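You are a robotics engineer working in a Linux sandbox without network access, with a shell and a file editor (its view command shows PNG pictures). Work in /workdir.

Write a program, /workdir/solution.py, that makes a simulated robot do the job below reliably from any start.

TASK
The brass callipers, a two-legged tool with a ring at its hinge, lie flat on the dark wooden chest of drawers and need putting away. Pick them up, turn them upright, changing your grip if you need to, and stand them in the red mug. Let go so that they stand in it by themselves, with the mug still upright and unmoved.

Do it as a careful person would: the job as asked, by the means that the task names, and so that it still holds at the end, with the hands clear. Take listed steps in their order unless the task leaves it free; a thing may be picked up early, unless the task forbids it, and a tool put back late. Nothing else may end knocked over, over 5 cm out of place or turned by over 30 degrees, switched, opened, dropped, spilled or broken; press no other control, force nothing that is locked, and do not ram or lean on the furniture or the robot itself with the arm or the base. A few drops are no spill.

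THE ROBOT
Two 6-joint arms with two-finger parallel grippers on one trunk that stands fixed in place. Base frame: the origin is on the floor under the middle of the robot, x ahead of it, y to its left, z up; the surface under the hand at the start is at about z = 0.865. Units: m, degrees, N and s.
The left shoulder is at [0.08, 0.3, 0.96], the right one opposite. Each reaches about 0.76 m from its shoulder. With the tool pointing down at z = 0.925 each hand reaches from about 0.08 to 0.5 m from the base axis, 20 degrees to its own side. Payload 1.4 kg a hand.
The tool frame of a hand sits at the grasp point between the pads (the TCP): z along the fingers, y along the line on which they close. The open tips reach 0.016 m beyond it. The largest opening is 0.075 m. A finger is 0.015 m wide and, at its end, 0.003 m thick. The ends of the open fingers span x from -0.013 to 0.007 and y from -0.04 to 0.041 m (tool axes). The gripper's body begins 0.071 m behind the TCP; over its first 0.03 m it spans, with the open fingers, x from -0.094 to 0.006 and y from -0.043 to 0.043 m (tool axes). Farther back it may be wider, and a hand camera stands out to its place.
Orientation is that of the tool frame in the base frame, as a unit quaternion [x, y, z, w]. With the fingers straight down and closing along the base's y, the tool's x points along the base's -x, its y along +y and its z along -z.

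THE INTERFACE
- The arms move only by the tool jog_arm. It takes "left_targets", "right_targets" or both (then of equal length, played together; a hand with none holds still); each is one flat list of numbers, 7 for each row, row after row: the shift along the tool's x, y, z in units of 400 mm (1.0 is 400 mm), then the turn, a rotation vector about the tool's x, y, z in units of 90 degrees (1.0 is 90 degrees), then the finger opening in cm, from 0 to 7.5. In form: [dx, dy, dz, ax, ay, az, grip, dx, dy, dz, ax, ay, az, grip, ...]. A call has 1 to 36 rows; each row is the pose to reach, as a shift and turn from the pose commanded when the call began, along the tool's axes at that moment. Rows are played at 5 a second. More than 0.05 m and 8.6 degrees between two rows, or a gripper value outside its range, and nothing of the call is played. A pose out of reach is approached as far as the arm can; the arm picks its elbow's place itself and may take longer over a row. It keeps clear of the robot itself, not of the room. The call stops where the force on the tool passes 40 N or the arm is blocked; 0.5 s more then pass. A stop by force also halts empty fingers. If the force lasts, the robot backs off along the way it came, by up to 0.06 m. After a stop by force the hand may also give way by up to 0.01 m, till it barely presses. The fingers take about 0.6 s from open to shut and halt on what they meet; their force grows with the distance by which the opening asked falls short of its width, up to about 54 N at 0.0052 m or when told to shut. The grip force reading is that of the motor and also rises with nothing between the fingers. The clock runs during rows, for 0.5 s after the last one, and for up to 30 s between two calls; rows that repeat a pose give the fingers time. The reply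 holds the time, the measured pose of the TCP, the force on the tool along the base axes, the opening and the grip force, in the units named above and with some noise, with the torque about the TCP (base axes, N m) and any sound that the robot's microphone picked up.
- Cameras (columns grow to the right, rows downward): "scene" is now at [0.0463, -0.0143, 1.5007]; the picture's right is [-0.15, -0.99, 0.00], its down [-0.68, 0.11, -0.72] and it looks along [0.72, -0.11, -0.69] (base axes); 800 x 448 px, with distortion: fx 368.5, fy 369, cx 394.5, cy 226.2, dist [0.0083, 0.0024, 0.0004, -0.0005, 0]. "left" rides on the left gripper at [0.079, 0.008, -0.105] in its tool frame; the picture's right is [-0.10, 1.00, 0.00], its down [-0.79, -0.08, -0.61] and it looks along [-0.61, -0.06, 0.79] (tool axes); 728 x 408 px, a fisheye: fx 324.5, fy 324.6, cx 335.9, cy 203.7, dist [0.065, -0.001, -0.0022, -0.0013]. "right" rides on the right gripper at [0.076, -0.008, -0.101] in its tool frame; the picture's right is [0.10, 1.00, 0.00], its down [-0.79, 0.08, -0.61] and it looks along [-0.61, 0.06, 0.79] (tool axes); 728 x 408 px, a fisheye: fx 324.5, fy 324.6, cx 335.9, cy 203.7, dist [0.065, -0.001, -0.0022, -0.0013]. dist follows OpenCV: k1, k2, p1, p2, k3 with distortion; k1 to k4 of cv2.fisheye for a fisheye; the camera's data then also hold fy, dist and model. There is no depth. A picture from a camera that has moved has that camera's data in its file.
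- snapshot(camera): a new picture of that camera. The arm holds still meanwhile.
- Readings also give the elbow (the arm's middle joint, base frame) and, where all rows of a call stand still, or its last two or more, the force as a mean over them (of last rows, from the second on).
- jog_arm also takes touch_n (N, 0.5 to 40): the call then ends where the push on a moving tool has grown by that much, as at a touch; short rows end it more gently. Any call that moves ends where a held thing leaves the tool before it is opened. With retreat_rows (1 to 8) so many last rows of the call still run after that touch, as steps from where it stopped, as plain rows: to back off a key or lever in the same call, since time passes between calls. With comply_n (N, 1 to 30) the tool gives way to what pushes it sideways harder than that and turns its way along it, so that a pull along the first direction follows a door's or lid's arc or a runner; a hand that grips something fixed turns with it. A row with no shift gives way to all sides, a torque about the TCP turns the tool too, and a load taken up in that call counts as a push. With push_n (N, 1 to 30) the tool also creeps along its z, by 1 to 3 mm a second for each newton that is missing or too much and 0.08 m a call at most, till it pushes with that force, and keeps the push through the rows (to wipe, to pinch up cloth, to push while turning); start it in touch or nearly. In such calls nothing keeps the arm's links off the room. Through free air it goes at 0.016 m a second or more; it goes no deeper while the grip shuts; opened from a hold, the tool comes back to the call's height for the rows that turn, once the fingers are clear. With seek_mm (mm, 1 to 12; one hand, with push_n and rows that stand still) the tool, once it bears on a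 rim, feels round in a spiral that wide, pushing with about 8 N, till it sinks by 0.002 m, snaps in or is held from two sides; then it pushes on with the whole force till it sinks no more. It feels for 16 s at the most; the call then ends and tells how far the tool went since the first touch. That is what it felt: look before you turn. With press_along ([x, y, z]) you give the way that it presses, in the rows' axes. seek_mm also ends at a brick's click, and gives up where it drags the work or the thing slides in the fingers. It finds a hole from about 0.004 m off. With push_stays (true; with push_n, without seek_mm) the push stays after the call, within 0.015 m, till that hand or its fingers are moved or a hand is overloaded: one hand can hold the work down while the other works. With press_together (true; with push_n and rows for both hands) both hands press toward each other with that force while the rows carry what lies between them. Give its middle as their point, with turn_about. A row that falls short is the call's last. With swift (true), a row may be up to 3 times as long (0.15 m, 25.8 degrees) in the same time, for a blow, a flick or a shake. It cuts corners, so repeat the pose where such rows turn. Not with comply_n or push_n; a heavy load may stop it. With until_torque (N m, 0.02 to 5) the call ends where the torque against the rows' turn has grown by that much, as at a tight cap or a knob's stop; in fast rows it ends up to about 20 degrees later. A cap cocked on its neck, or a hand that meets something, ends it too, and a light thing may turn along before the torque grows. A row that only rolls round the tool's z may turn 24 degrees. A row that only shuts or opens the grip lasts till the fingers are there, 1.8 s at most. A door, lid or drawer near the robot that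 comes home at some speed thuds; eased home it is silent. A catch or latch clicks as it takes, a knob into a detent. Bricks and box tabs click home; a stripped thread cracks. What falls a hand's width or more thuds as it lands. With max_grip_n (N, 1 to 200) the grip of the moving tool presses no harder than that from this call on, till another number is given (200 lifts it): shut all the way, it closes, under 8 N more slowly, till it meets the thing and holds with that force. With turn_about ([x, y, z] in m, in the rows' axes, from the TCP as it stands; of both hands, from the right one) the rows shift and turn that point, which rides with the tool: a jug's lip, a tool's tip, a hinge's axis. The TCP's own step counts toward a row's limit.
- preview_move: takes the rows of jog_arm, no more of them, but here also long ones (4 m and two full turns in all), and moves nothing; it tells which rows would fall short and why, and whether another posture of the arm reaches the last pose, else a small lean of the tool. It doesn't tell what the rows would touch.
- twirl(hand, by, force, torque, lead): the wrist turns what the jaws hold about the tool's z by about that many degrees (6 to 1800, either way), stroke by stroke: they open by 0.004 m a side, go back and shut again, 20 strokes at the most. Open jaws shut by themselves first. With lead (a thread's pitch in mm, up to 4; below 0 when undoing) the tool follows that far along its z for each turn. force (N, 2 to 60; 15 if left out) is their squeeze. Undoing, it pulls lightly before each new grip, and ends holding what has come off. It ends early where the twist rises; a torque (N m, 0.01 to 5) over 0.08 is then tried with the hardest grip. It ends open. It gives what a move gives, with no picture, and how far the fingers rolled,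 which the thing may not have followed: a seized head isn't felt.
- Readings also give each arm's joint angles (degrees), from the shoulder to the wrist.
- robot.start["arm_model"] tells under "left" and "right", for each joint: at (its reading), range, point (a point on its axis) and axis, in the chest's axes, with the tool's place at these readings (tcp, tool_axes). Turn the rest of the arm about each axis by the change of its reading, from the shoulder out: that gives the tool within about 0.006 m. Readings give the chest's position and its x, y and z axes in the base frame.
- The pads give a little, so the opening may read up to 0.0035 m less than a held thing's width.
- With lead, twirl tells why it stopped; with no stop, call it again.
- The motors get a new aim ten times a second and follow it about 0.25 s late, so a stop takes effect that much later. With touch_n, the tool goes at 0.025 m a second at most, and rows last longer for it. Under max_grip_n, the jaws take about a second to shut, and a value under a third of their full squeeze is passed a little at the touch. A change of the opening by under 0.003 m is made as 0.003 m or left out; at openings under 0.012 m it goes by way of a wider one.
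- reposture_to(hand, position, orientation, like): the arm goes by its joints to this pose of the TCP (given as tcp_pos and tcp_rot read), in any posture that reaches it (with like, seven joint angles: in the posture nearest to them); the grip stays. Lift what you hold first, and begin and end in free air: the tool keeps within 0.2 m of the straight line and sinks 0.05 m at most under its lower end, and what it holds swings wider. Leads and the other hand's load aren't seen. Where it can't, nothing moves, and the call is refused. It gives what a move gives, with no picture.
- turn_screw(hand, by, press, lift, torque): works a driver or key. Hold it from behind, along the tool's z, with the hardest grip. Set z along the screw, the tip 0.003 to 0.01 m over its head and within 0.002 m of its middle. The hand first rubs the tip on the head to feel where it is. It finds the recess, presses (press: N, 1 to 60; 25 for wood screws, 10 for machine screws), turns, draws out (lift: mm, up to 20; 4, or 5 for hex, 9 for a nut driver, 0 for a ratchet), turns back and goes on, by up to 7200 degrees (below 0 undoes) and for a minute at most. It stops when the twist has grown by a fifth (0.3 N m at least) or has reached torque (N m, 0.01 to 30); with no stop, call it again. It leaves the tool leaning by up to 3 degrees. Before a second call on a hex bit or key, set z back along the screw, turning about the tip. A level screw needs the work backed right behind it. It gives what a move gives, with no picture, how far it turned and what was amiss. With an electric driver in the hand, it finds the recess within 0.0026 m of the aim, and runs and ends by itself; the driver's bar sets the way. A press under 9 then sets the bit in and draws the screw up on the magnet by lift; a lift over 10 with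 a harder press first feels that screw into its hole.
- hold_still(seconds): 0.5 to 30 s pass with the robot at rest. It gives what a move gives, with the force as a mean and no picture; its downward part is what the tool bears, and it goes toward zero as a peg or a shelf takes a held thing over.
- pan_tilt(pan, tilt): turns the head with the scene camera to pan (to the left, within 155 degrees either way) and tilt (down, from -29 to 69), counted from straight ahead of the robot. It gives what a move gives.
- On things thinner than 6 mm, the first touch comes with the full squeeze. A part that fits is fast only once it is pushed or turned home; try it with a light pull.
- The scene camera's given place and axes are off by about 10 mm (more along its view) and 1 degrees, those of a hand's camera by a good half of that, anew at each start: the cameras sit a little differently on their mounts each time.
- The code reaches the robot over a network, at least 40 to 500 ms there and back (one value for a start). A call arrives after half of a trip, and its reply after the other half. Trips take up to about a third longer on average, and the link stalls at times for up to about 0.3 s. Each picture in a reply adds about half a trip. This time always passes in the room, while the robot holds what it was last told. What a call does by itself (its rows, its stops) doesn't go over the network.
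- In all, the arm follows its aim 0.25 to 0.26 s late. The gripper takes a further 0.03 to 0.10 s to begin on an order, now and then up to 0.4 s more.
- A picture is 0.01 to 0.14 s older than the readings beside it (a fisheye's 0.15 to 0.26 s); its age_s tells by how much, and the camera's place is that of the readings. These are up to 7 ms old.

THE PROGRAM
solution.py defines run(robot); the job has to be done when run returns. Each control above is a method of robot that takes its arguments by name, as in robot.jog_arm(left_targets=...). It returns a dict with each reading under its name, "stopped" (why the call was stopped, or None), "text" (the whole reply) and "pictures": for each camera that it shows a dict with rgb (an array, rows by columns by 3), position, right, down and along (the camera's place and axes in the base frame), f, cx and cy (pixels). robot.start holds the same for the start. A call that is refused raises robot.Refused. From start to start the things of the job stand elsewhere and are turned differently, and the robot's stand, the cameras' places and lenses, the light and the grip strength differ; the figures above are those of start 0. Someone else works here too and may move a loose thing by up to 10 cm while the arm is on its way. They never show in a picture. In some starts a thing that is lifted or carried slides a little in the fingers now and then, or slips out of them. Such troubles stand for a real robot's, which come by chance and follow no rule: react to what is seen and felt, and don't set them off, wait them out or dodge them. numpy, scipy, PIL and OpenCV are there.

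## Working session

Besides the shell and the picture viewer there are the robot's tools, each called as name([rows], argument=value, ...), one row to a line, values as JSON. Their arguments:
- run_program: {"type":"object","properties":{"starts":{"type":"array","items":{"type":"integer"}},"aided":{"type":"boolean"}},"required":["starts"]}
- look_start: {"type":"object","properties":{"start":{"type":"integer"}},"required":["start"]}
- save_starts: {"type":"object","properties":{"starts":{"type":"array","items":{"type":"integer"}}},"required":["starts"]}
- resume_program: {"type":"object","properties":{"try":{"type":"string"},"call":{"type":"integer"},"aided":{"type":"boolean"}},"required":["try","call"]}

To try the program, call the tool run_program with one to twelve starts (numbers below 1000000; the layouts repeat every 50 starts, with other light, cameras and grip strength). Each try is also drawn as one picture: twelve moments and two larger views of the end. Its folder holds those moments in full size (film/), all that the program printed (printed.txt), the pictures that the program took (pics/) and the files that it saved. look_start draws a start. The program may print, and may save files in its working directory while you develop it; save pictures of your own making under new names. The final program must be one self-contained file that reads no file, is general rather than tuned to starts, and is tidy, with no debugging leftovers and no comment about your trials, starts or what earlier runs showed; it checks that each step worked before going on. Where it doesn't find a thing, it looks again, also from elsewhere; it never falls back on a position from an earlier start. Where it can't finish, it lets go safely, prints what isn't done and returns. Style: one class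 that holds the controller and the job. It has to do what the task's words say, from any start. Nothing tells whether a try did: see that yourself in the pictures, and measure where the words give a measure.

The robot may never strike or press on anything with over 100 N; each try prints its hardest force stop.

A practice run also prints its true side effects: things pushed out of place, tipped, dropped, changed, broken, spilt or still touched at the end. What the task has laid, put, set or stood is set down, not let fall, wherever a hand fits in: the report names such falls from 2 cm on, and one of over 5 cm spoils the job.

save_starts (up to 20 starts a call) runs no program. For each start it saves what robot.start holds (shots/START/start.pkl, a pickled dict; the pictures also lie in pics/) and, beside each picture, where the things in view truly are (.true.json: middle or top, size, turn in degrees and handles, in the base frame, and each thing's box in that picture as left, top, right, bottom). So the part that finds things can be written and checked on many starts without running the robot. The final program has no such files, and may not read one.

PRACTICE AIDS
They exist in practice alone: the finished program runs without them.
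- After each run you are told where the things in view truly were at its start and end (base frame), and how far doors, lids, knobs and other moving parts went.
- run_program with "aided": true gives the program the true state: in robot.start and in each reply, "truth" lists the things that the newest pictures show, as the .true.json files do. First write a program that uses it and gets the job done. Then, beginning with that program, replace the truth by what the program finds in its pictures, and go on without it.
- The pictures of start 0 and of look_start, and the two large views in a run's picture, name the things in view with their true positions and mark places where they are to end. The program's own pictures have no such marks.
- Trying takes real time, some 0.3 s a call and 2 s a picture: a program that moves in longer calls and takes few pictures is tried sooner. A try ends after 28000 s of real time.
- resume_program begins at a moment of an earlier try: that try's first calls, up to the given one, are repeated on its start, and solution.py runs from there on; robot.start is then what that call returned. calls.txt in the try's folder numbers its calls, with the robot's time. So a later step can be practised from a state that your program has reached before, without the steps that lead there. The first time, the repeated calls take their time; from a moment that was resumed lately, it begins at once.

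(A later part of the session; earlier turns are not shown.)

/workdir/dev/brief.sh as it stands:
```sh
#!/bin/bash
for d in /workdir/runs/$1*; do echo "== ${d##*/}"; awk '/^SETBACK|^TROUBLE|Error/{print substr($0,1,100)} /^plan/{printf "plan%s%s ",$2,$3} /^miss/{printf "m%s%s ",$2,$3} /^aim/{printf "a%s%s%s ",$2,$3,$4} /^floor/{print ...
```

run_program(starts=[50,52,54,57,62,66,68,71], aided=true)

```text
start 50: the program ran to its end; ended at 160 s after 94 calls; force stops 0; side effects: none; picture: runs/019_start50/film.png
truly, at the start (base frame, m): brass map callipers middle [0.523, -0.02, 0.872], turned -90.0 degrees; red mug top [0.493, 0.105, 0.872], turned -166.0 degrees; magnifying glass middle [0.44, -0.22, 0.874], turned -90.0 degrees; wax tin middle [0.43, -0.42, 0.876], turned -90.0 degrees; plan chest paper drawer middle [0.478, -0.19, 0.754], slid to 0.0 (shut 0.0, open 0.344); book middle [0.552, 0.403, 0.9], turned -90.0 degrees; mug middle [0.476, 0.101, 0.912], turned -166.0 degrees; duster middle [0.43, -0.55, 0.88]; book middle [0.556, 0.432, 0.901], turned -90.0 degrees; polishing pad middle [0.58, -0.42, 0.88]; book middle [0.58, 0.463, 0.918], turned -90.0 degrees; book middle [0.562, 0.493, 0.911], turned -90.0 degrees; plan chest prints drawer middle [0.478, -0.19, 0.632], slid to 0.0 (shut 0.0, open 0.344); book middle [0.557, 0.547, 0.893], turned -90.0 degrees; book middle [0.585, 0.519, 0.914], turned -90.0 degrees; book middle [0.56, 0.573, 0.891], turned -90.0 degrees
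truly, at the end (base frame, m): brass map callipers middle [0.493, 0.132, 0.956], turned 1.0 degrees; red mug top [0.493, 0.105, 0.872], turned -166.0 degrees; wax tin middle [0.43, -0.42, 0.876], turned -90.0 degrees; magnifying glass middle [0.44, -0.22, 0.874], turned -90.0 degrees; duster middle [0.43, -0.55, 0.88]; book middle [0.552, 0.403, 0.9], turned -90.0 degrees; book middle [0.556, 0.432, 0.901], turned -90.0 degrees; book middle [0.562, 0.493, 0.911], turned -90.0 degrees; book middle [0.58, 0.463, 0.918], turned -90.0 degrees; polishing pad middle [0.58, -0.42, 0.88]; mug middle [0.476, 0.101, 0.912], turned -166.0 degrees; plan chest paper drawer middle [0.478, -0.19, 0.754], slid to 0.0 (shut 0.0, open 0.344); book middle [0.557, 0.547, 0.893], turned -90.0 degrees; book middle [0.585, 0.519, 0.914], turned -90.0 degrees; book middle [0.56, 0.573, 0.891], turned -90.0 degrees; book middle [0.575, 0.591, 0.911], turned -90.0 degrees
truly, parts that move: plan chest paper drawer slides from 0 (shut) to 344 (open) mm: 0 at the start, 0 to 0 on the way, 0 at the end; plan chest prints drawer slides from 0 (shut) to 344 (open) mm: 0 at the start, 0 to 0 on the way, 0 at the end; thread drawer slides from 0 (shut) to 104 (open) mm: 0 at the start, 0 to 0 on the way, 0 at the end; corners drawer slides from 0 (shut) to 104 (open) mm: -0 at the start, -0 to -0 on the way, -0 at the end; wax drawer slides from 0 (shut) to 104 (open) mm: -0 at the start, -0 to -0 on the way, -0 at the end; chalk drawer slides from 0 (shut) to 104 (open) mm: -0 at the start, -0 to -0 on the way, -0 at the end
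Setback: the callipers are not where they were seen
The callipers stand in the mug.

start 52: the program ran to its end; ended at 177 s after 113 calls; force stops 0; side effects: none; picture: runs/019_start52/film.png
truly, at the start (base frame, m): brass map callipers middle [0.573, -0.12, 0.872], turned -90.0 degrees; red mug top [0.504, -0.022, 0.872], turned -7.0 degrees; magnifying glass middle [0.49, -0.32, 0.874], turned -90.0 degrees; plan chest paper drawer middle [0.528, -0.29, 0.754], slid to 0.0 (shut 0.0, open 0.344); book middle [0.602, 0.303, 0.9], turned -90.0 degrees; book middle [0.606, 0.332, 0.901], turned -90.0 degrees; book middle [0.612, 0.393, 0.911], turned -90.0 degrees; wax tin middle [0.48, -0.52, 0.876], turned -90.0 degrees; book middle [0.63, 0.363, 0.918], turned -90.0 degrees; book middle [0.607, 0.447, 0.893], turned -90.0 degrees; book middle [0.635, 0.419, 0.914], turned -90.0 degrees; book middle [0.61, 0.473, 0.891], turned -90.0 degrees; plan chest prints drawer middle [0.528, -0.29, 0.632], slid to 0.0 (shut 0.0, open 0.344); book middle [0.625, 0.491, 0.911], turned -90.0 degrees; mug middle [0.522, -0.024, 0.912], turned -7.0 degrees; book middle [0.613, 0.507, 0.901], turned -90.0 degrees
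truly, at the end (base frame, m): brass map callipers middle [0.519, 0.0, 0.956], turned -34.0 degrees; red mug top [0.504, -0.022, 0.872], turned -7.0 degrees; magnifying glass middle [0.49, -0.32, 0.874], turned -90.0 degrees; wax tin middle [0.48, -0.52, 0.876], turned -90.0 degrees; book middle [0.602, 0.303, 0.9], turned -90.0 degrees; book middle [0.606, 0.332, 0.901], turned -90.0 degrees; plan chest paper drawer middle [0.528, -0.29, 0.754], slid to 0.0 (shut 0.0, open 0.344); book middle [0.612, 0.393, 0.911], turned -90.0 degrees; book middle [0.607, 0.447, 0.893], turned -90.0 degrees; duster middle [0.48, -0.65, 0.88]; book middle [0.63, 0.363, 0.918], turned -90.0 degrees; book middle [0.61, 0.473, 0.891], turned -90.0 degrees; book middle [0.635, 0.419, 0.914], turned -90.0 degrees; book middle [0.613, 0.507, 0.901], turned -90.0 degrees; book middle [0.625, 0.491, 0.911], turned -90.0 degrees; book middle [0.608, 0.534, 0.904], turned -90.0 degrees
truly, parts that move: plan chest paper drawer slides from 0 (shut) to 344 (open) mm: 0 at the start, 0 to 0 on the way, 0 at the end; plan chest prints drawer slides from 0 (shut) to 344 (open) mm: 0 at the start, 0 to 0 on the way, 0 at the end; thread drawer slides from 0 (shut) to 104 (open) mm: 0 at the start, 0 to 0 on the way, 0 at the end; wax drawer slides from 0 (shut) to 104 (open) mm: -0 at the start, -0 to -0 on the way, -0 at the end; corners drawer slides from 0 (shut) to 104 (open) mm: -0 at the start, -0 to -0 on the way, -0 at the end; chalk drawer slides from 0 (shut) to 104 (open) mm: -0 at the start, -0 to -0 on the way, -0 at the end; plan chest railways drawer slides from 0 (shut) to 344 (open) mm: 0 at the start, 0 to 0 on the way, 0 at the end; screws drawer slides from 0 (shut) to 104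 (open) mm: 0 at the start, 0 to 0 on the way, 0 at the end
Setback: the callipers are not where they were seen
The callipers stand in the mug.

start 54: the program ran to its end; ended at 121 s after 84 calls; force stops 0; side effects: none; picture: runs/019_start54/film.png
truly, at the start (base frame, m): brass map callipers middle [0.623, -0.02, 0.872], turned -90.0 degrees; red mug top [0.487, 0.204, 0.872], turned -129.0 degrees; magnifying glass middle [0.54, -0.22, 0.874], turned -90.0 degrees; wax tin middle [0.53, -0.42, 0.876], turned -90.0 degrees; mug middle [0.476, 0.19, 0.912], turned -129.0 degrees; plan chest paper drawer middle [0.578, -0.19, 0.754], slid to 0.0 (shut 0.0, open 0.344); duster middle [0.53, -0.55, 0.88]; polishing pad middle [0.68, -0.42, 0.88]; plan chest prints drawer middle [0.578, -0.19, 0.632], slid to 0.0 (shut 0.0, open 0.344); book middle [0.652, 0.403, 0.9], turned -90.0 degrees; book middle [0.656, 0.432, 0.901], turned -90.0 degrees; book middle [0.662, 0.493, 0.911], turned -90.0 degrees; book middle [0.68, 0.463, 0.918], turned -90.0 degrees; wax drawer middle [0.776, -0.3, 1.071], slid to -0.0 (shut 0.0, open 0.104); book middle [0.657, 0.547, 0.893], turned -90.0 degrees; plan chest railways drawer middle [0.578, -0.19, 0.51], slid to 0.0 (shut 0.0, open 0.344)
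truly, at the end (base frame, m): brass map callipers middle [0.51, 0.217, 0.956], turned -60.0 degrees; red mug top [0.487, 0.204, 0.872], turned -129.0 degrees; mug middle [0.476, 0.19, 0.912], turned -129.0 degrees; wax tin middle [0.53, -0.42, 0.876], turned -90.0 degrees; magnifying glass middle [0.54, -0.22, 0.874], turned -90.0 degrees; duster middle [0.53, -0.55, 0.88]; book middle [0.652, 0.403, 0.9], turned -90.0 degrees; book middle [0.656, 0.432, 0.901], turned -90.0 degrees; plan chest paper drawer middle [0.578, -0.19, 0.754], slid to 0.0 (shut 0.0, open 0.344); book middle [0.662, 0.493, 0.911], turned -90.0 degrees; book middle [0.68, 0.463, 0.918], turned -90.0 degrees; polishing pad middle [0.68, -0.42, 0.88]
truly, parts that move: plan chest paper drawer slides from 0 (shut) to 344 (open) mm: 0 at the start, 0 to 0 on the way, 0 at the end; plan chest prints drawer slides from 0 (shut) to 344 (open) mm: 0 at the start, 0 to 0 on the way, 0 at the end; wax drawer slides from 0 (shut) to 104 (open) mm: -0 at the start, -0 to -0 on the way, -0 at the end; plan chest railways drawer slides from 0 (shut) to 344 (open) mm: 0 at the start, 0 to 0 on the way, 0 at the end; thread drawer slides from 0 (shut) to 104 (open) mm: 0 at the start, 0 to 0 on the way, 0 at the end; cord drawer slides from 0 (shut) to 104 (open) mm: -0 at the start, -0 to -0 on the way, -0 at the end; screws drawer slides from 0 (shut) to 104 (open) mm: 0 at the start, 0 to 0 on the way, 0 at the end; corners drawer slides from 0 (shut) to 104 (open) mm: -0 at the start, -0 to -0 on the way, -0 at the end
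The callipers stand in the mug.

start 57: the program ran to its end; ended at 126 s after 96 calls; force stops 0; side effects: none; picture: runs/019_start57/film.png
truly, at the start (base frame, m): brass map callipers middle [0.573, -0.02, 0.872], turned -90.0 degrees; red mug top [0.53, 0.099, 0.872], turned -7.0 degrees; magnifying glass middle [0.49, -0.22, 0.874], turned -90.0 degrees; wax tin middle [0.48, -0.42, 0.876], turned -90.0 degrees; plan chest paper drawer middle [0.528, -0.19, 0.754], slid to 0.0 (shut 0.0, open 0.344); duster middle [0.48, -0.55, 0.88]; polishing pad middle [0.63, -0.42, 0.88]; mug middle [0.548, 0.097, 0.912], turned -7.0 degrees; plan chest prints drawer middle [0.528, -0.19, 0.632], slid to 0.0 (shut 0.0, open 0.344); book middle [0.602, 0.403, 0.9], turned -90.0 degrees; book middle [0.606, 0.432, 0.901], turned -90.0 degrees; book middle [0.612, 0.493, 0.911], turned -90.0 degrees; book middle [0.63, 0.463, 0.918], turned -90.0 degrees; wax drawer middle [0.726, -0.3, 1.071], slid to -0.0 (shut 0.0, open 0.104); book middle [0.607, 0.547, 0.893], turned -90.0 degrees; book middle [0.635, 0.519, 0.914], turned -90.0 degrees
truly, at the end (base frame, m): brass map callipers middle [0.53, 0.125, 0.956], turned 1.0 degrees; red mug top [0.53, 0.099, 0.872], turned -7.0 degrees; wax tin middle [0.48, -0.42, 0.876], turned -90.0 degrees; magnifying glass middle [0.49, -0.22, 0.874], turned -90.0 degrees; duster middle [0.48, -0.55, 0.88]; book middle [0.602, 0.403, 0.9], turned -90.0 degrees; book middle [0.606, 0.432, 0.901], turned -90.0 degrees; book middle [0.612, 0.493, 0.911], turned -90.0 degrees; mug middle [0.548, 0.097, 0.912], turned -7.0 degrees; book middle [0.63, 0.463, 0.918], turned -90.0 degrees; polishing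 pad middle [0.63, -0.42, 0.88]; plan chest paper drawer middle [0.528, -0.19, 0.754], slid to 0.0 (shut 0.0, open 0.344); book middle [0.607, 0.547, 0.893], turned -90.0 degrees; book middle [0.635, 0.519, 0.914], turned -90.0 degrees; book middle [0.61, 0.573, 0.891], turned -90.0 degrees; book middle [0.625, 0.591, 0.911], turned -90.0 degrees
truly, parts that move: plan chest paper drawer slides from 0 (shut) to 344 (open) mm: 0 at the start, 0 to 0 on the way, 0 at the end; plan chest prints drawer slides from 0 (shut) to 344 (open) mm: 0 at the start, 0 to 0 on the way, 0 at the end; wax drawer slides from 0 (shut) to 104 (open) mm: -0 at the start, -0 to -0 on the way, -0 at the end; cord drawer slides from 0 (shut) to 104 (open) mm: -0 at the start, -0 to -0 on the way, -0 at the end; thread drawer slides from 0 (shut) to 104 (open) mm: 0 at the start, 0 to 0 on the way, 0 at the end; corners drawer slides from 0 (shut) to 104 (open) mm: -0 at the start, -0 to -0 on the way, -0 at the end; screws drawer slides from 0 (shut) to 104 (open) mm: 0 at the start, 0 to 0 on the way, 0 at the end; chalk drawer slides from 0 (shut) to 104 (open) mm: -0 at the start, -0 to -0 on the way, -0 at the end
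The callipers stand in the mug.

start 62: the program ran to its end; ended at 177 s after 148 calls; force stops 0; side effects: none; picture: runs/019_start62/film.png
truly, at the start (base frame, m): brass map callipers middle [0.623, -0.07, 0.872], turned -90.0 degrees; red mug top [0.46, 0.032, 0.872], turned -99.0 degrees; magnifying glass middle [0.54, -0.27, 0.874], turned -90.0 degrees; wax tin middle [0.53, -0.47, 0.876], turned -90.0 degrees; plan chest paper drawer middle [0.578, -0.24, 0.754], slid to 0.0 (shut 0.0, open 0.344); book middle [0.652, 0.353, 0.9], turned -90.0 degrees; book middle [0.656, 0.382, 0.901], turned -90.0 degrees; mug middle [0.457, 0.014, 0.912], turned -99.0 degrees; book middle [0.662, 0.443, 0.911], turned -90.0 degrees; book middle [0.68, 0.413, 0.918], turned -90.0 degrees; plan chest prints drawer middle [0.578, -0.24, 0.632], slid to 0.0 (shut 0.0, open 0.344); duster middle [0.53, -0.6, 0.88]; book middle [0.657, 0.497, 0.893], turned -90.0 degrees; polishing pad middle [0.68, -0.47, 0.88]; book middle [0.685, 0.469, 0.914], turned -90.0 degrees; book middle [0.66, 0.523, 0.891], turned -90.0 degrees
truly, at the end (base frame, m): brass map callipers middle [0.482, 0.047, 0.956], turned -56.0 degrees; red mug top [0.46, 0.032, 0.872], turned -99.0 degrees; magnifying glass middle [0.54, -0.27, 0.874], turned -90.0 degrees; wax tin middle [0.53, -0.47, 0.876], turned -90.0 degrees; duster middle [0.53, -0.6, 0.88]; mug middle [0.457, 0.014, 0.912], turned -99.0 degrees; book middle [0.652, 0.353, 0.9], turned -90.0 degrees; book middle [0.656, 0.382, 0.901], turned -90.0 degrees; plan chest paper drawer middle [0.578, -0.24, 0.754], slid to 0.0 (shut 0.0, open 0.344); book middle [0.662, 0.443, 0.911], turned -90.0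 degrees; book middle [0.657, 0.497, 0.893], turned -90.0 degrees; book middle [0.68, 0.413, 0.918], turned -90.0 degrees
truly, parts that move: plan chest paper drawer slides from 0 (shut) to 344 (open) mm: 0 at the start, 0 to 0 on the way, 0 at the end; plan chest prints drawer slides from 0 (shut) to 344 (open) mm: 0 at the start, 0 to 0 on the way, 0 at the end; plan chest railways drawer slides from 0 (shut) to 344 (open) mm: 0 at the start, 0 to 0 on the way, 0 at the end; wax drawer slides from 0 (shut) to 104 (open) mm: -0 at the start, -0 to -0 on the way, -0 at the end; thread drawer slides from 0 (shut) to 104 (open) mm: 0 at the start, 0 to 0 on the way, 0 at the end; corners drawer slides from 0 (shut) to 104 (open) mm: -0 at the start, -0 to -0 on the way, -0 at the end; chalk drawer slides from 0 (shut) to 104 (open) mm: -0 at the start, -0 to -0 on the way, -0 at the end; screws drawer slides from 0 (shut) to 104 (open) mm: 0 at the start, 0 to 0 on the way, 0 at the end
Setback: stopped in row 5 (right hand): the held thing left the tool; the commanded pose is now the measured one
Setback: stopped in row 5 (right hand): the held thing left the tool; the commanded pose is now the measured one
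Setback: the callipers are not where they were seen
The callipers stand in the mug.

start 66: the program ran to its end; ended at 133 s after 102 calls; force stops 0; side effects: none; picture: runs/019_start66/film.png
truly, at the start (base frame, m): brass map callipers middle [0.573, -0.07, 0.872], turned -90.0 degrees; red mug top [0.462, 0.031, 0.872], turned 108.0 degrees; magnifying glass middle [0.49, -0.27, 0.874], turned -90.0 degrees; wax tin middle [0.48, -0.47, 0.876], turned -90.0 degrees; plan chest paper drawer middle [0.528, -0.24, 0.754], slid to 0.0 (shut 0.0, open 0.344); book middle [0.602, 0.353, 0.9], turned -90.0 degrees; book middle [0.606, 0.382, 0.901], turned -90.0 degrees; book middle [0.612, 0.443, 0.911], turned -90.0 degrees; book middle [0.63, 0.413, 0.918], turned -90.0 degrees; mug middle [0.456, 0.048, 0.912], turned 108.0 degrees; polishing pad middle [0.63, -0.47, 0.88]; book middle [0.607, 0.497, 0.893], turned -90.0 degrees; plan chest prints drawer middle [0.528, -0.24, 0.632], slid to 0.0 (shut 0.0, open 0.344); book middle [0.635, 0.469, 0.914], turned -90.0 degrees; book middle [0.61, 0.523, 0.891], turned -90.0 degrees; duster middle [0.48, -0.6, 0.88]
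truly, at the end (base frame, m): brass map callipers middle [0.483, 0.047, 0.956], turned -54.0 degrees; red mug top [0.462, 0.031, 0.872], turned 108.0 degrees; magnifying glass middle [0.49, -0.27, 0.874], turned -90.0 degrees; wax tin middle [0.48, -0.47, 0.876], turned -90.0 degrees; duster middle [0.48, -0.6, 0.88]; book middle [0.602, 0.353, 0.9], turned -90.0 degrees; book middle [0.606, 0.382, 0.901], turned -90.0 degrees; book middle [0.612, 0.443, 0.911], turned -90.0 degrees; plan chest paper drawer middle [0.528, -0.24, 0.754], slid to 0.0 (shut 0.0, open 0.344); mug middle [0.456, 0.048, 0.912], turned 108.0 degrees; book middle [0.63, 0.413, 0.918], turned -90.0 degrees; book middle [0.607, 0.497, 0.893], turned -90.0 degrees; book middle [0.61, 0.523, 0.891], turned -90.0 degrees; book middle [0.635, 0.469, 0.914], turned -90.0 degrees; polishing pad middle [0.63, -0.47, 0.88]; book middle [0.613, 0.557, 0.901], turned -90.0 degrees
truly, parts that move: plan chest paper drawer slides from 0 (shut) to 344 (open) mm: 0 at the start, 0 to 0 on the way, 0 at the end; plan chest prints drawer slides from 0 (shut) to 344 (open) mm: 0 at the start, 0 to 0 on the way, 0 at the end; wax drawer slides from 0 (shut) to 104 (open) mm: -0 at the start, -0 to -0 on the way, -0 at the end; thread drawer slides from 0 (shut) to 104 (open) mm: 0 at the start, 0 to 0 on the way, 0 at the end; corners drawer slides from 0 (shut) to 104 (open) mm: -0 at the start, -0 to -0 on the way, -0 at the end; chalk drawer slides from 0 (shut) to 104 (open) mm: -0 at the start, -0 to -0 on the way, -0 at the end; screws drawer slides from 0 (shut) to 104 (open) mm: 0 at the start, 0 to 0 on the way, 0 at the end; plan chest railways drawer slides from 0 (shut) to 344 (open) mm: 0 at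 the start, 0 to 0 on the way, 0 at the end
Setback: the callipers have been moved
The callipers stand in the mug.

start 68: the program ran to its end; ended at 99 s after 82 calls; force stops 0; side effects: none; picture: runs/019_start68/film.png
truly, at the start (base frame, m): brass map callipers middle [0.573, -0.12, 0.872], turned -90.0 degrees; red mug top [0.501, 0.021, 0.872], turned -90.0 degrees; magnifying glass middle [0.49, -0.32, 0.874], turned -90.0 degrees; plan chest paper drawer middle [0.528, -0.29, 0.754], slid to 0.0 (shut 0.0, open 0.344); book middle [0.602, 0.303, 0.9], turned -90.0 degrees; book middle [0.606, 0.332, 0.901], turned -90.0 degrees; book middle [0.612, 0.393, 0.911], turned -90.0 degrees; wax tin middle [0.48, -0.52, 0.876], turned -90.0 degrees; book middle [0.63, 0.363, 0.918], turned -90.0 degrees; book middle [0.607, 0.447, 0.893], turned -90.0 degrees; book middle [0.635, 0.419, 0.914], turned -90.0 degrees; book middle [0.61, 0.473, 0.891], turned -90.0 degrees; plan chest prints drawer middle [0.528, -0.29, 0.632], slid to 0.0 (shut 0.0, open 0.344); book middle [0.625, 0.491, 0.911], turned -90.0 degrees; book middle [0.613, 0.507, 0.901], turned -90.0 degrees; mug middle [0.501, 0.003, 0.912], turned -90.0 degrees
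truly, at the end (base frame, m): brass map callipers middle [0.52, 0.04, 0.956], turned -46.0 degrees; red mug top [0.501, 0.021, 0.872], turned -90.0 degrees; magnifying glass middle [0.49, -0.32, 0.874], turned -90.0 degrees; wax tin middle [0.48, -0.52, 0.876], turned -90.0 degrees; book middle [0.602, 0.303, 0.9], turned -90.0 degrees; book middle [0.606, 0.332, 0.901], turned -90.0 degrees; book middle [0.612, 0.393, 0.911], turned -90.0 degrees; plan chest paper drawer middle [0.528, -0.29, 0.754], slid to 0.0 (shut 0.0, open 0.344); book middle [0.607, 0.447, 0.893], turned -90.0 degrees; book middle [0.63, 0.363, 0.918], turned -90.0 degrees; book middle [0.61, 0.473, 0.891], turned -90.0 degrees; duster middle [0.48, -0.65, 0.88]; book middle [0.635, 0.419, 0.914], turned -90.0 degrees; book middle [0.613, 0.507, 0.901], turned -90.0 degrees; book middle [0.625, 0.491, 0.911], turned -90.0 degrees; book middle [0.608, 0.534, 0.904], turned -90.0 degrees
truly, parts that move: plan chest paper drawer slides from 0 (shut) to 344 (open) mm: 0 at the start, 0 to 0 on the way, 0 at the end; plan chest prints drawer slides from 0 (shut) to 344 (open) mm: 0 at the start, 0 to 0 on the way, 0 at the end; thread drawer slides from 0 (shut) to 104 (open) mm: 0 at the start, 0 to 0 on the way, 0 at the end; wax drawer slides from 0 (shut) to 104 (open) mm: -0 at the start, -0 to -0 on the way, -0 at the end; corners drawer slides from 0 (shut) to 104 (open) mm: -0 at the start, -0 to -0 on the way, -0 at the end; plan chest railways drawer slides from 0 (shut) to 344 (open) mm: 0 at the start, 0 to 0 on the way, 0 at the end; chalk drawer slides from 0 (shut) to 104 (open) mm: -0 at the start, -0 to -0 on the way, -0 at the end; screws drawer slides from 0 (shut) to 104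 (open) mm: 0 at the start, 0 to 0 on the way, 0 at the end
The callipers stand in the mug.

start 71: the program ran to its end; ended at 118 s after 92 calls; force stops 0; side effects: none; picture: runs/019_start71/film.png
truly, at the start (base frame, m): brass map callipers middle [0.573, -0.02, 0.872], turned -90.0 degrees; red mug top [0.4, 0.056, 0.872], turned 97.0 degrees; magnifying glass middle [0.49, -0.22, 0.874], turned -90.0 degrees; wax tin middle [0.48, -0.42, 0.876], turned -90.0 degrees; plan chest paper drawer middle [0.528, -0.19, 0.754], slid to 0.0 (shut 0.0, open 0.344); mug middle [0.398, 0.074, 0.912], turned 97.0 degrees; polishing pad middle [0.63, -0.42, 0.88]; duster middle [0.48, -0.55, 0.88]; plan chest prints drawer middle [0.528, -0.19, 0.632], slid to 0.0 (shut 0.0, open 0.344); book middle [0.602, 0.403, 0.9], turned -90.0 degrees; book middle [0.606, 0.432, 0.901], turned -90.0 degrees; book middle [0.612, 0.493, 0.911], turned -90.0 degrees; book middle [0.63, 0.463, 0.918], turned -90.0 degrees; wax drawer middle [0.726, -0.3, 1.071], slid to -0.0 (shut 0.0, open 0.104); book middle [0.607, 0.547, 0.893], turned -90.0 degrees; wax packet middle [0.75, -0.3, 1.067], turned -91.0 degrees
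truly, at the end (base frame, m): brass map callipers middle [0.418, 0.075, 0.956], turned -44.0 degrees; red mug top [0.4, 0.056, 0.872], turned 97.0 degrees; wax tin middle [0.48, -0.42, 0.876], turned -90.0 degrees; magnifying glass middle [0.49, -0.22, 0.874], turned -90.0 degrees; duster middle [0.48, -0.55, 0.88]; mug middle [0.398, 0.074, 0.912], turned 97.0 degrees; book middle [0.602, 0.403, 0.9], turned -90.0 degrees; book middle [0.606, 0.432, 0.901], turned -90.0 degrees; book middle [0.612, 0.493, 0.911], turned -90.0 degrees; book middle [0.63, 0.463, 0.918], turned -90.0 degrees; polishing pad middle [0.63, -0.42, 0.88]; plan chest paper drawer middle [0.528, -0.19, 0.754], slid to 0.0 (shut 0.0, open 0.344); book middle [0.607, 0.547, 0.893], turned -90.0 degrees; book middle [0.635, 0.519, 0.914], turned -90.0 degrees; book middle [0.61, 0.573, 0.891], turned -90.0 degrees; book middle [0.625, 0.591, 0.911], turned -90.0 degrees
truly, parts that move: plan chest paper drawer slides from 0 (shut) to 344 (open) mm: 0 at the start, 0 to 0 on the way, 0 at the end; plan chest prints drawer slides from 0 (shut) to 344 (open) mm: 0 at the start, 0 to 0 on the way, 0 at the end; wax drawer slides from 0 (shut) to 104 (open) mm: -0 at the start, -0 to -0 on the way, -0 at the end; cord drawer slides from 0 (shut) to 104 (open) mm: -0 at the start, -0 to -0 on the way, -0 at the end; thread drawer slides from 0 (shut) to 104 (open) mm: 0 at the start, 0 to 0 on the way, 0 at the end; corners drawer slides from 0 (shut) to 104 (open) mm: -0 at the start, -0 to -0 on the way, -0 at the end; chalk drawer slides from 0 (shut) to 104 (open) mm: -0 at the start, -0 to -0 on the way, -0 at the end; plan chest railways drawer slides from 0 (shut) to 344 (open) mm: 0 at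 the start, 0 to 0 on the way, 0 at the end
Setback: the callipers are not where they were seen
The callipers stand in the mug.
```

```bash
cd /workdir; dev/brief.sh 019; for d in runs/019*; do if grep -q 'SETBACK the callipers \(are not where\|have been\)' $d/log.txt; then echo "== $d"; awk '/snap scene/{if(w){print "   -> " substr($0,1,90); w=0}; p=$0} /^plan/{q=p} /^SETBACK the callipers (are not|have been)/{print substr(prev,1,90); w=1} /^lying/{prev=p}' $d/log.txt; fi; done
```

```text
== 019_start50
plan1.229(right, plan1.854(right, SETBACK the callipers are not where they were seen
m[3.8,0.7, a[-4.8,-6.9,38.7]mm a[3.1,-1.4,34.1]mm fl0.002 st0.602 st0.495 
== 019_start52
plan0.996(right, plan1.801(right, SETBACK the callipers are not where they were seen
plan0.369(right, m[0.5,-0.5, a[2.2,-5.8,49.0]mm a[0.4,2.8,24.1]mm fl-0.003 st0.713 st0.547 
== 019_start54
plan3.563(right, plan4.398(right, m[0.5,-3.7, a[16.3,-2.5,40.7]mm a[5.1,-4.2,19.5]mm a[0.8,1.7,26.2]mm fl0.001 st0.572 st0.342 
== 019_start57
plan2.408(right, plan2.317(right, m[4.1,2.1, m[1.8,-3.8, a[-7.1,11.4,54.8]mm a[1.0,-0.0,25.1]mm fl-0.003 st0.610 st0.576 
== 019_start62
plan3.411(right, plan4.894(right, m[0.8,-0.2, SETBACK stopped in row 5 (right hand): the held thing left the tool; the commanded pose is now the m
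m[1.6,-0.8, SETBACK stopped in row 5 (right hand): the held thing left the tool; the commanded pose is now the m
SETBACK the callipers are not where they were seen
plan1.639(right, m[0.6,-2.4, a[4.9,-19.1,33.6]mm a[1.8,-4.7,32.2]mm a[0.8,-0.9,30.7]mm fl0.008 st0.676 st0.584 
== 019_start66
plan1.201(right, plan2.401(right, SETBACK the callipers have been moved
plan0.755(right, m[1.7,0.8, a[9.4,-2.6,34.0]mm a[1.8,0.4,15.9]mm fl0.008 st0.936 st0.593 
== 019_start68
plan0.794(right, plan1.804(right, m[-0.9,1.8, a[2.7,-5.2,41.2]mm a[1.9,-0.3,31.9]mm fl0.003 st0.678 st0.568 
== 019_start71
plan2.677(right, plan2.690(right, SETBACK the callipers are not where they were seen
m[-2.0,1.4, a[3.1,-0.6,40.9]mm a[1.7,-1.1,32.3]mm fl-0.001 st0.657 st0.606 
== runs/019_start50
#32 snap scene [0.442, -0.083, 0.87] y-90 t90 [0.493, 0.105]
   -> #41 snap scene [0.439, -0.021, 0.87] y-82 t90 [0.493, 0.105]
== runs/019_start52
#30 snap scene [0.478, -0.188, 0.87] y-91 t90 [0.504, -0.022]
   -> #40 snap scene [0.496, -0.13, 0.87] y-74 t90 [0.504, -0.022]
== runs/019_start62
#63 snap scene [0.483, -0.137, 0.87] y-38 t90 [0.46, 0.032]
   -> #74 snap scene [0.553, -0.088, 0.87] y-41 t90 [0.46, 0.032]
== runs/019_start66
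#30 snap scene [0.451, -0.108, 0.87] y-89 t90 [0.462, 0.031]
   -> #35 snap scene [0.45, -0.057, 0.87] y-78 t90 [0.462, 0.031]
== runs/019_start71
#31 snap scene [0.435, -0.085, 0.87] y-91 t90 [0.4, 0.056]
   -> #41 snap scene [0.494, -0.086, 0.87] y-90 t90 [0.4, 0.056]
```

```bash
cd /workdir; awk '/^#3[0-9] |^#4[01] |^inspect|^follow|^agree/' runs/019_start50/log.txt | cut -c1-130 | sed -n 4,26p; awk '/^#(2[7-9]|3[0-6]) |^SETB/' runs/019_start66/log.txt | cut -c1-130
```

```text
agree [-20.0, 2.4, -0.0]mm 0.679
follow 0.930 [0.566, -0.0158, 0.8706] [2.7, 5.1, 2.2]mm [0.2376, -0.4288, 0.7636] 0.825
#30 t74 r at 405 -98 936.6 lag -2 2 -7 r1.1 g27.8 
#31 t76 r at 253 -361 991.6 lag 4 -1 2 r0.5 g27.8 
#32 snap scene [0.442, -0.083, 0.87] y-90 t90 [0.493, 0.105]
#33 t80 r at 372 -83 941.4 lag -1 -0 1 r0.4 g45.9 
#34 snap scene [0.442, -0.083, 0.87] y-90 t90 [0.493, 0.105]
#35 snap right [0.442, -0.083, 0.87] y-90 t90 [0.493, 0.105]
inspect 0.670 [0.4819, -0.0816, 0.869] [0.0565, 0.1832, 0.8811] 0.972
agree [5.0, 1.9, -0.0]mm 0.881
#36 t83 r at 480 -80 901.8 lag 1 1 5 r0.8 g45.9 
#37 t84 r at 479 -80 898.1 lag 0 2 5 r0.8 g45.9 
#38 snap right [0.439, -0.021, 0.87] y-82 t90 [0.493, 0.105]
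follow 0.010 [0.4682, -0.0896, 0.8694] [-14.0, -8.0, 0.0]mm [0.0, 0.0, 0.0]mm 0.000
#39 t86 r at 478 -82 933.6 lag -0 0 4 r0.7 g45.9 
#40 t89 r at 252 -359 990.9 lag 3 0 1 r0.4 g45.9 
#41 snap scene [0.439, -0.021, 0.87] y-82 t90 [0.493, 0.105]
inspect 0.630 [0.4786, -0.0126, 0.8678] [0.2375, 1.0106, 0.8658] 0.913
agree [2.2, 1.3, 0.0]mm 0.869
follow 0.820 [0.4766, -0.0144, 0.8687] [-3.3, -1.5, -0.9]mm [0.0, -2.3, -0.5] 0.382
follow 0.830 [0.4725, -0.0148, 0.8715] [-4.1, -0.4, -1.6]mm [-0.0524, -0.276, 0.1054] 0.361
#27 t41 r at 407 -119 908.5 lag -1 -4 -8 r1.1 g27.8 
#28 t42 r at 408 -118 935.2 lag -0 -2 -7 r1.1 g27.8 
#29 t44 r at 253 -361 991.4 lag 4 -1 1 r0.3 g27.8 
#30 snap scene [0.451, -0.108, 0.87] y-89 t90 [0.462, 0.031]
#31 t48 r at 384 -88 942.1 lag 0 1 2 r0.5 g45.8 
#32 snap scene [0.45, -0.057, 0.87] y-78 t90 [0.462, 0.031]
#33 snap right [0.45, -0.057, 0.87] y-78 t90 [0.462, 0.031]
SETBACK the callipers have been moved
#34 t51 r at 251 -361 989.9 lag 2 -2 -0 r0.2 g45.8 
#35 snap scene [0.45, -0.057, 0.87] y-78 t90 [0.462, 0.031]
#36 t63 r at 382 -52 941.7 lag -1 -1 1 r1.0 g33.1 
```

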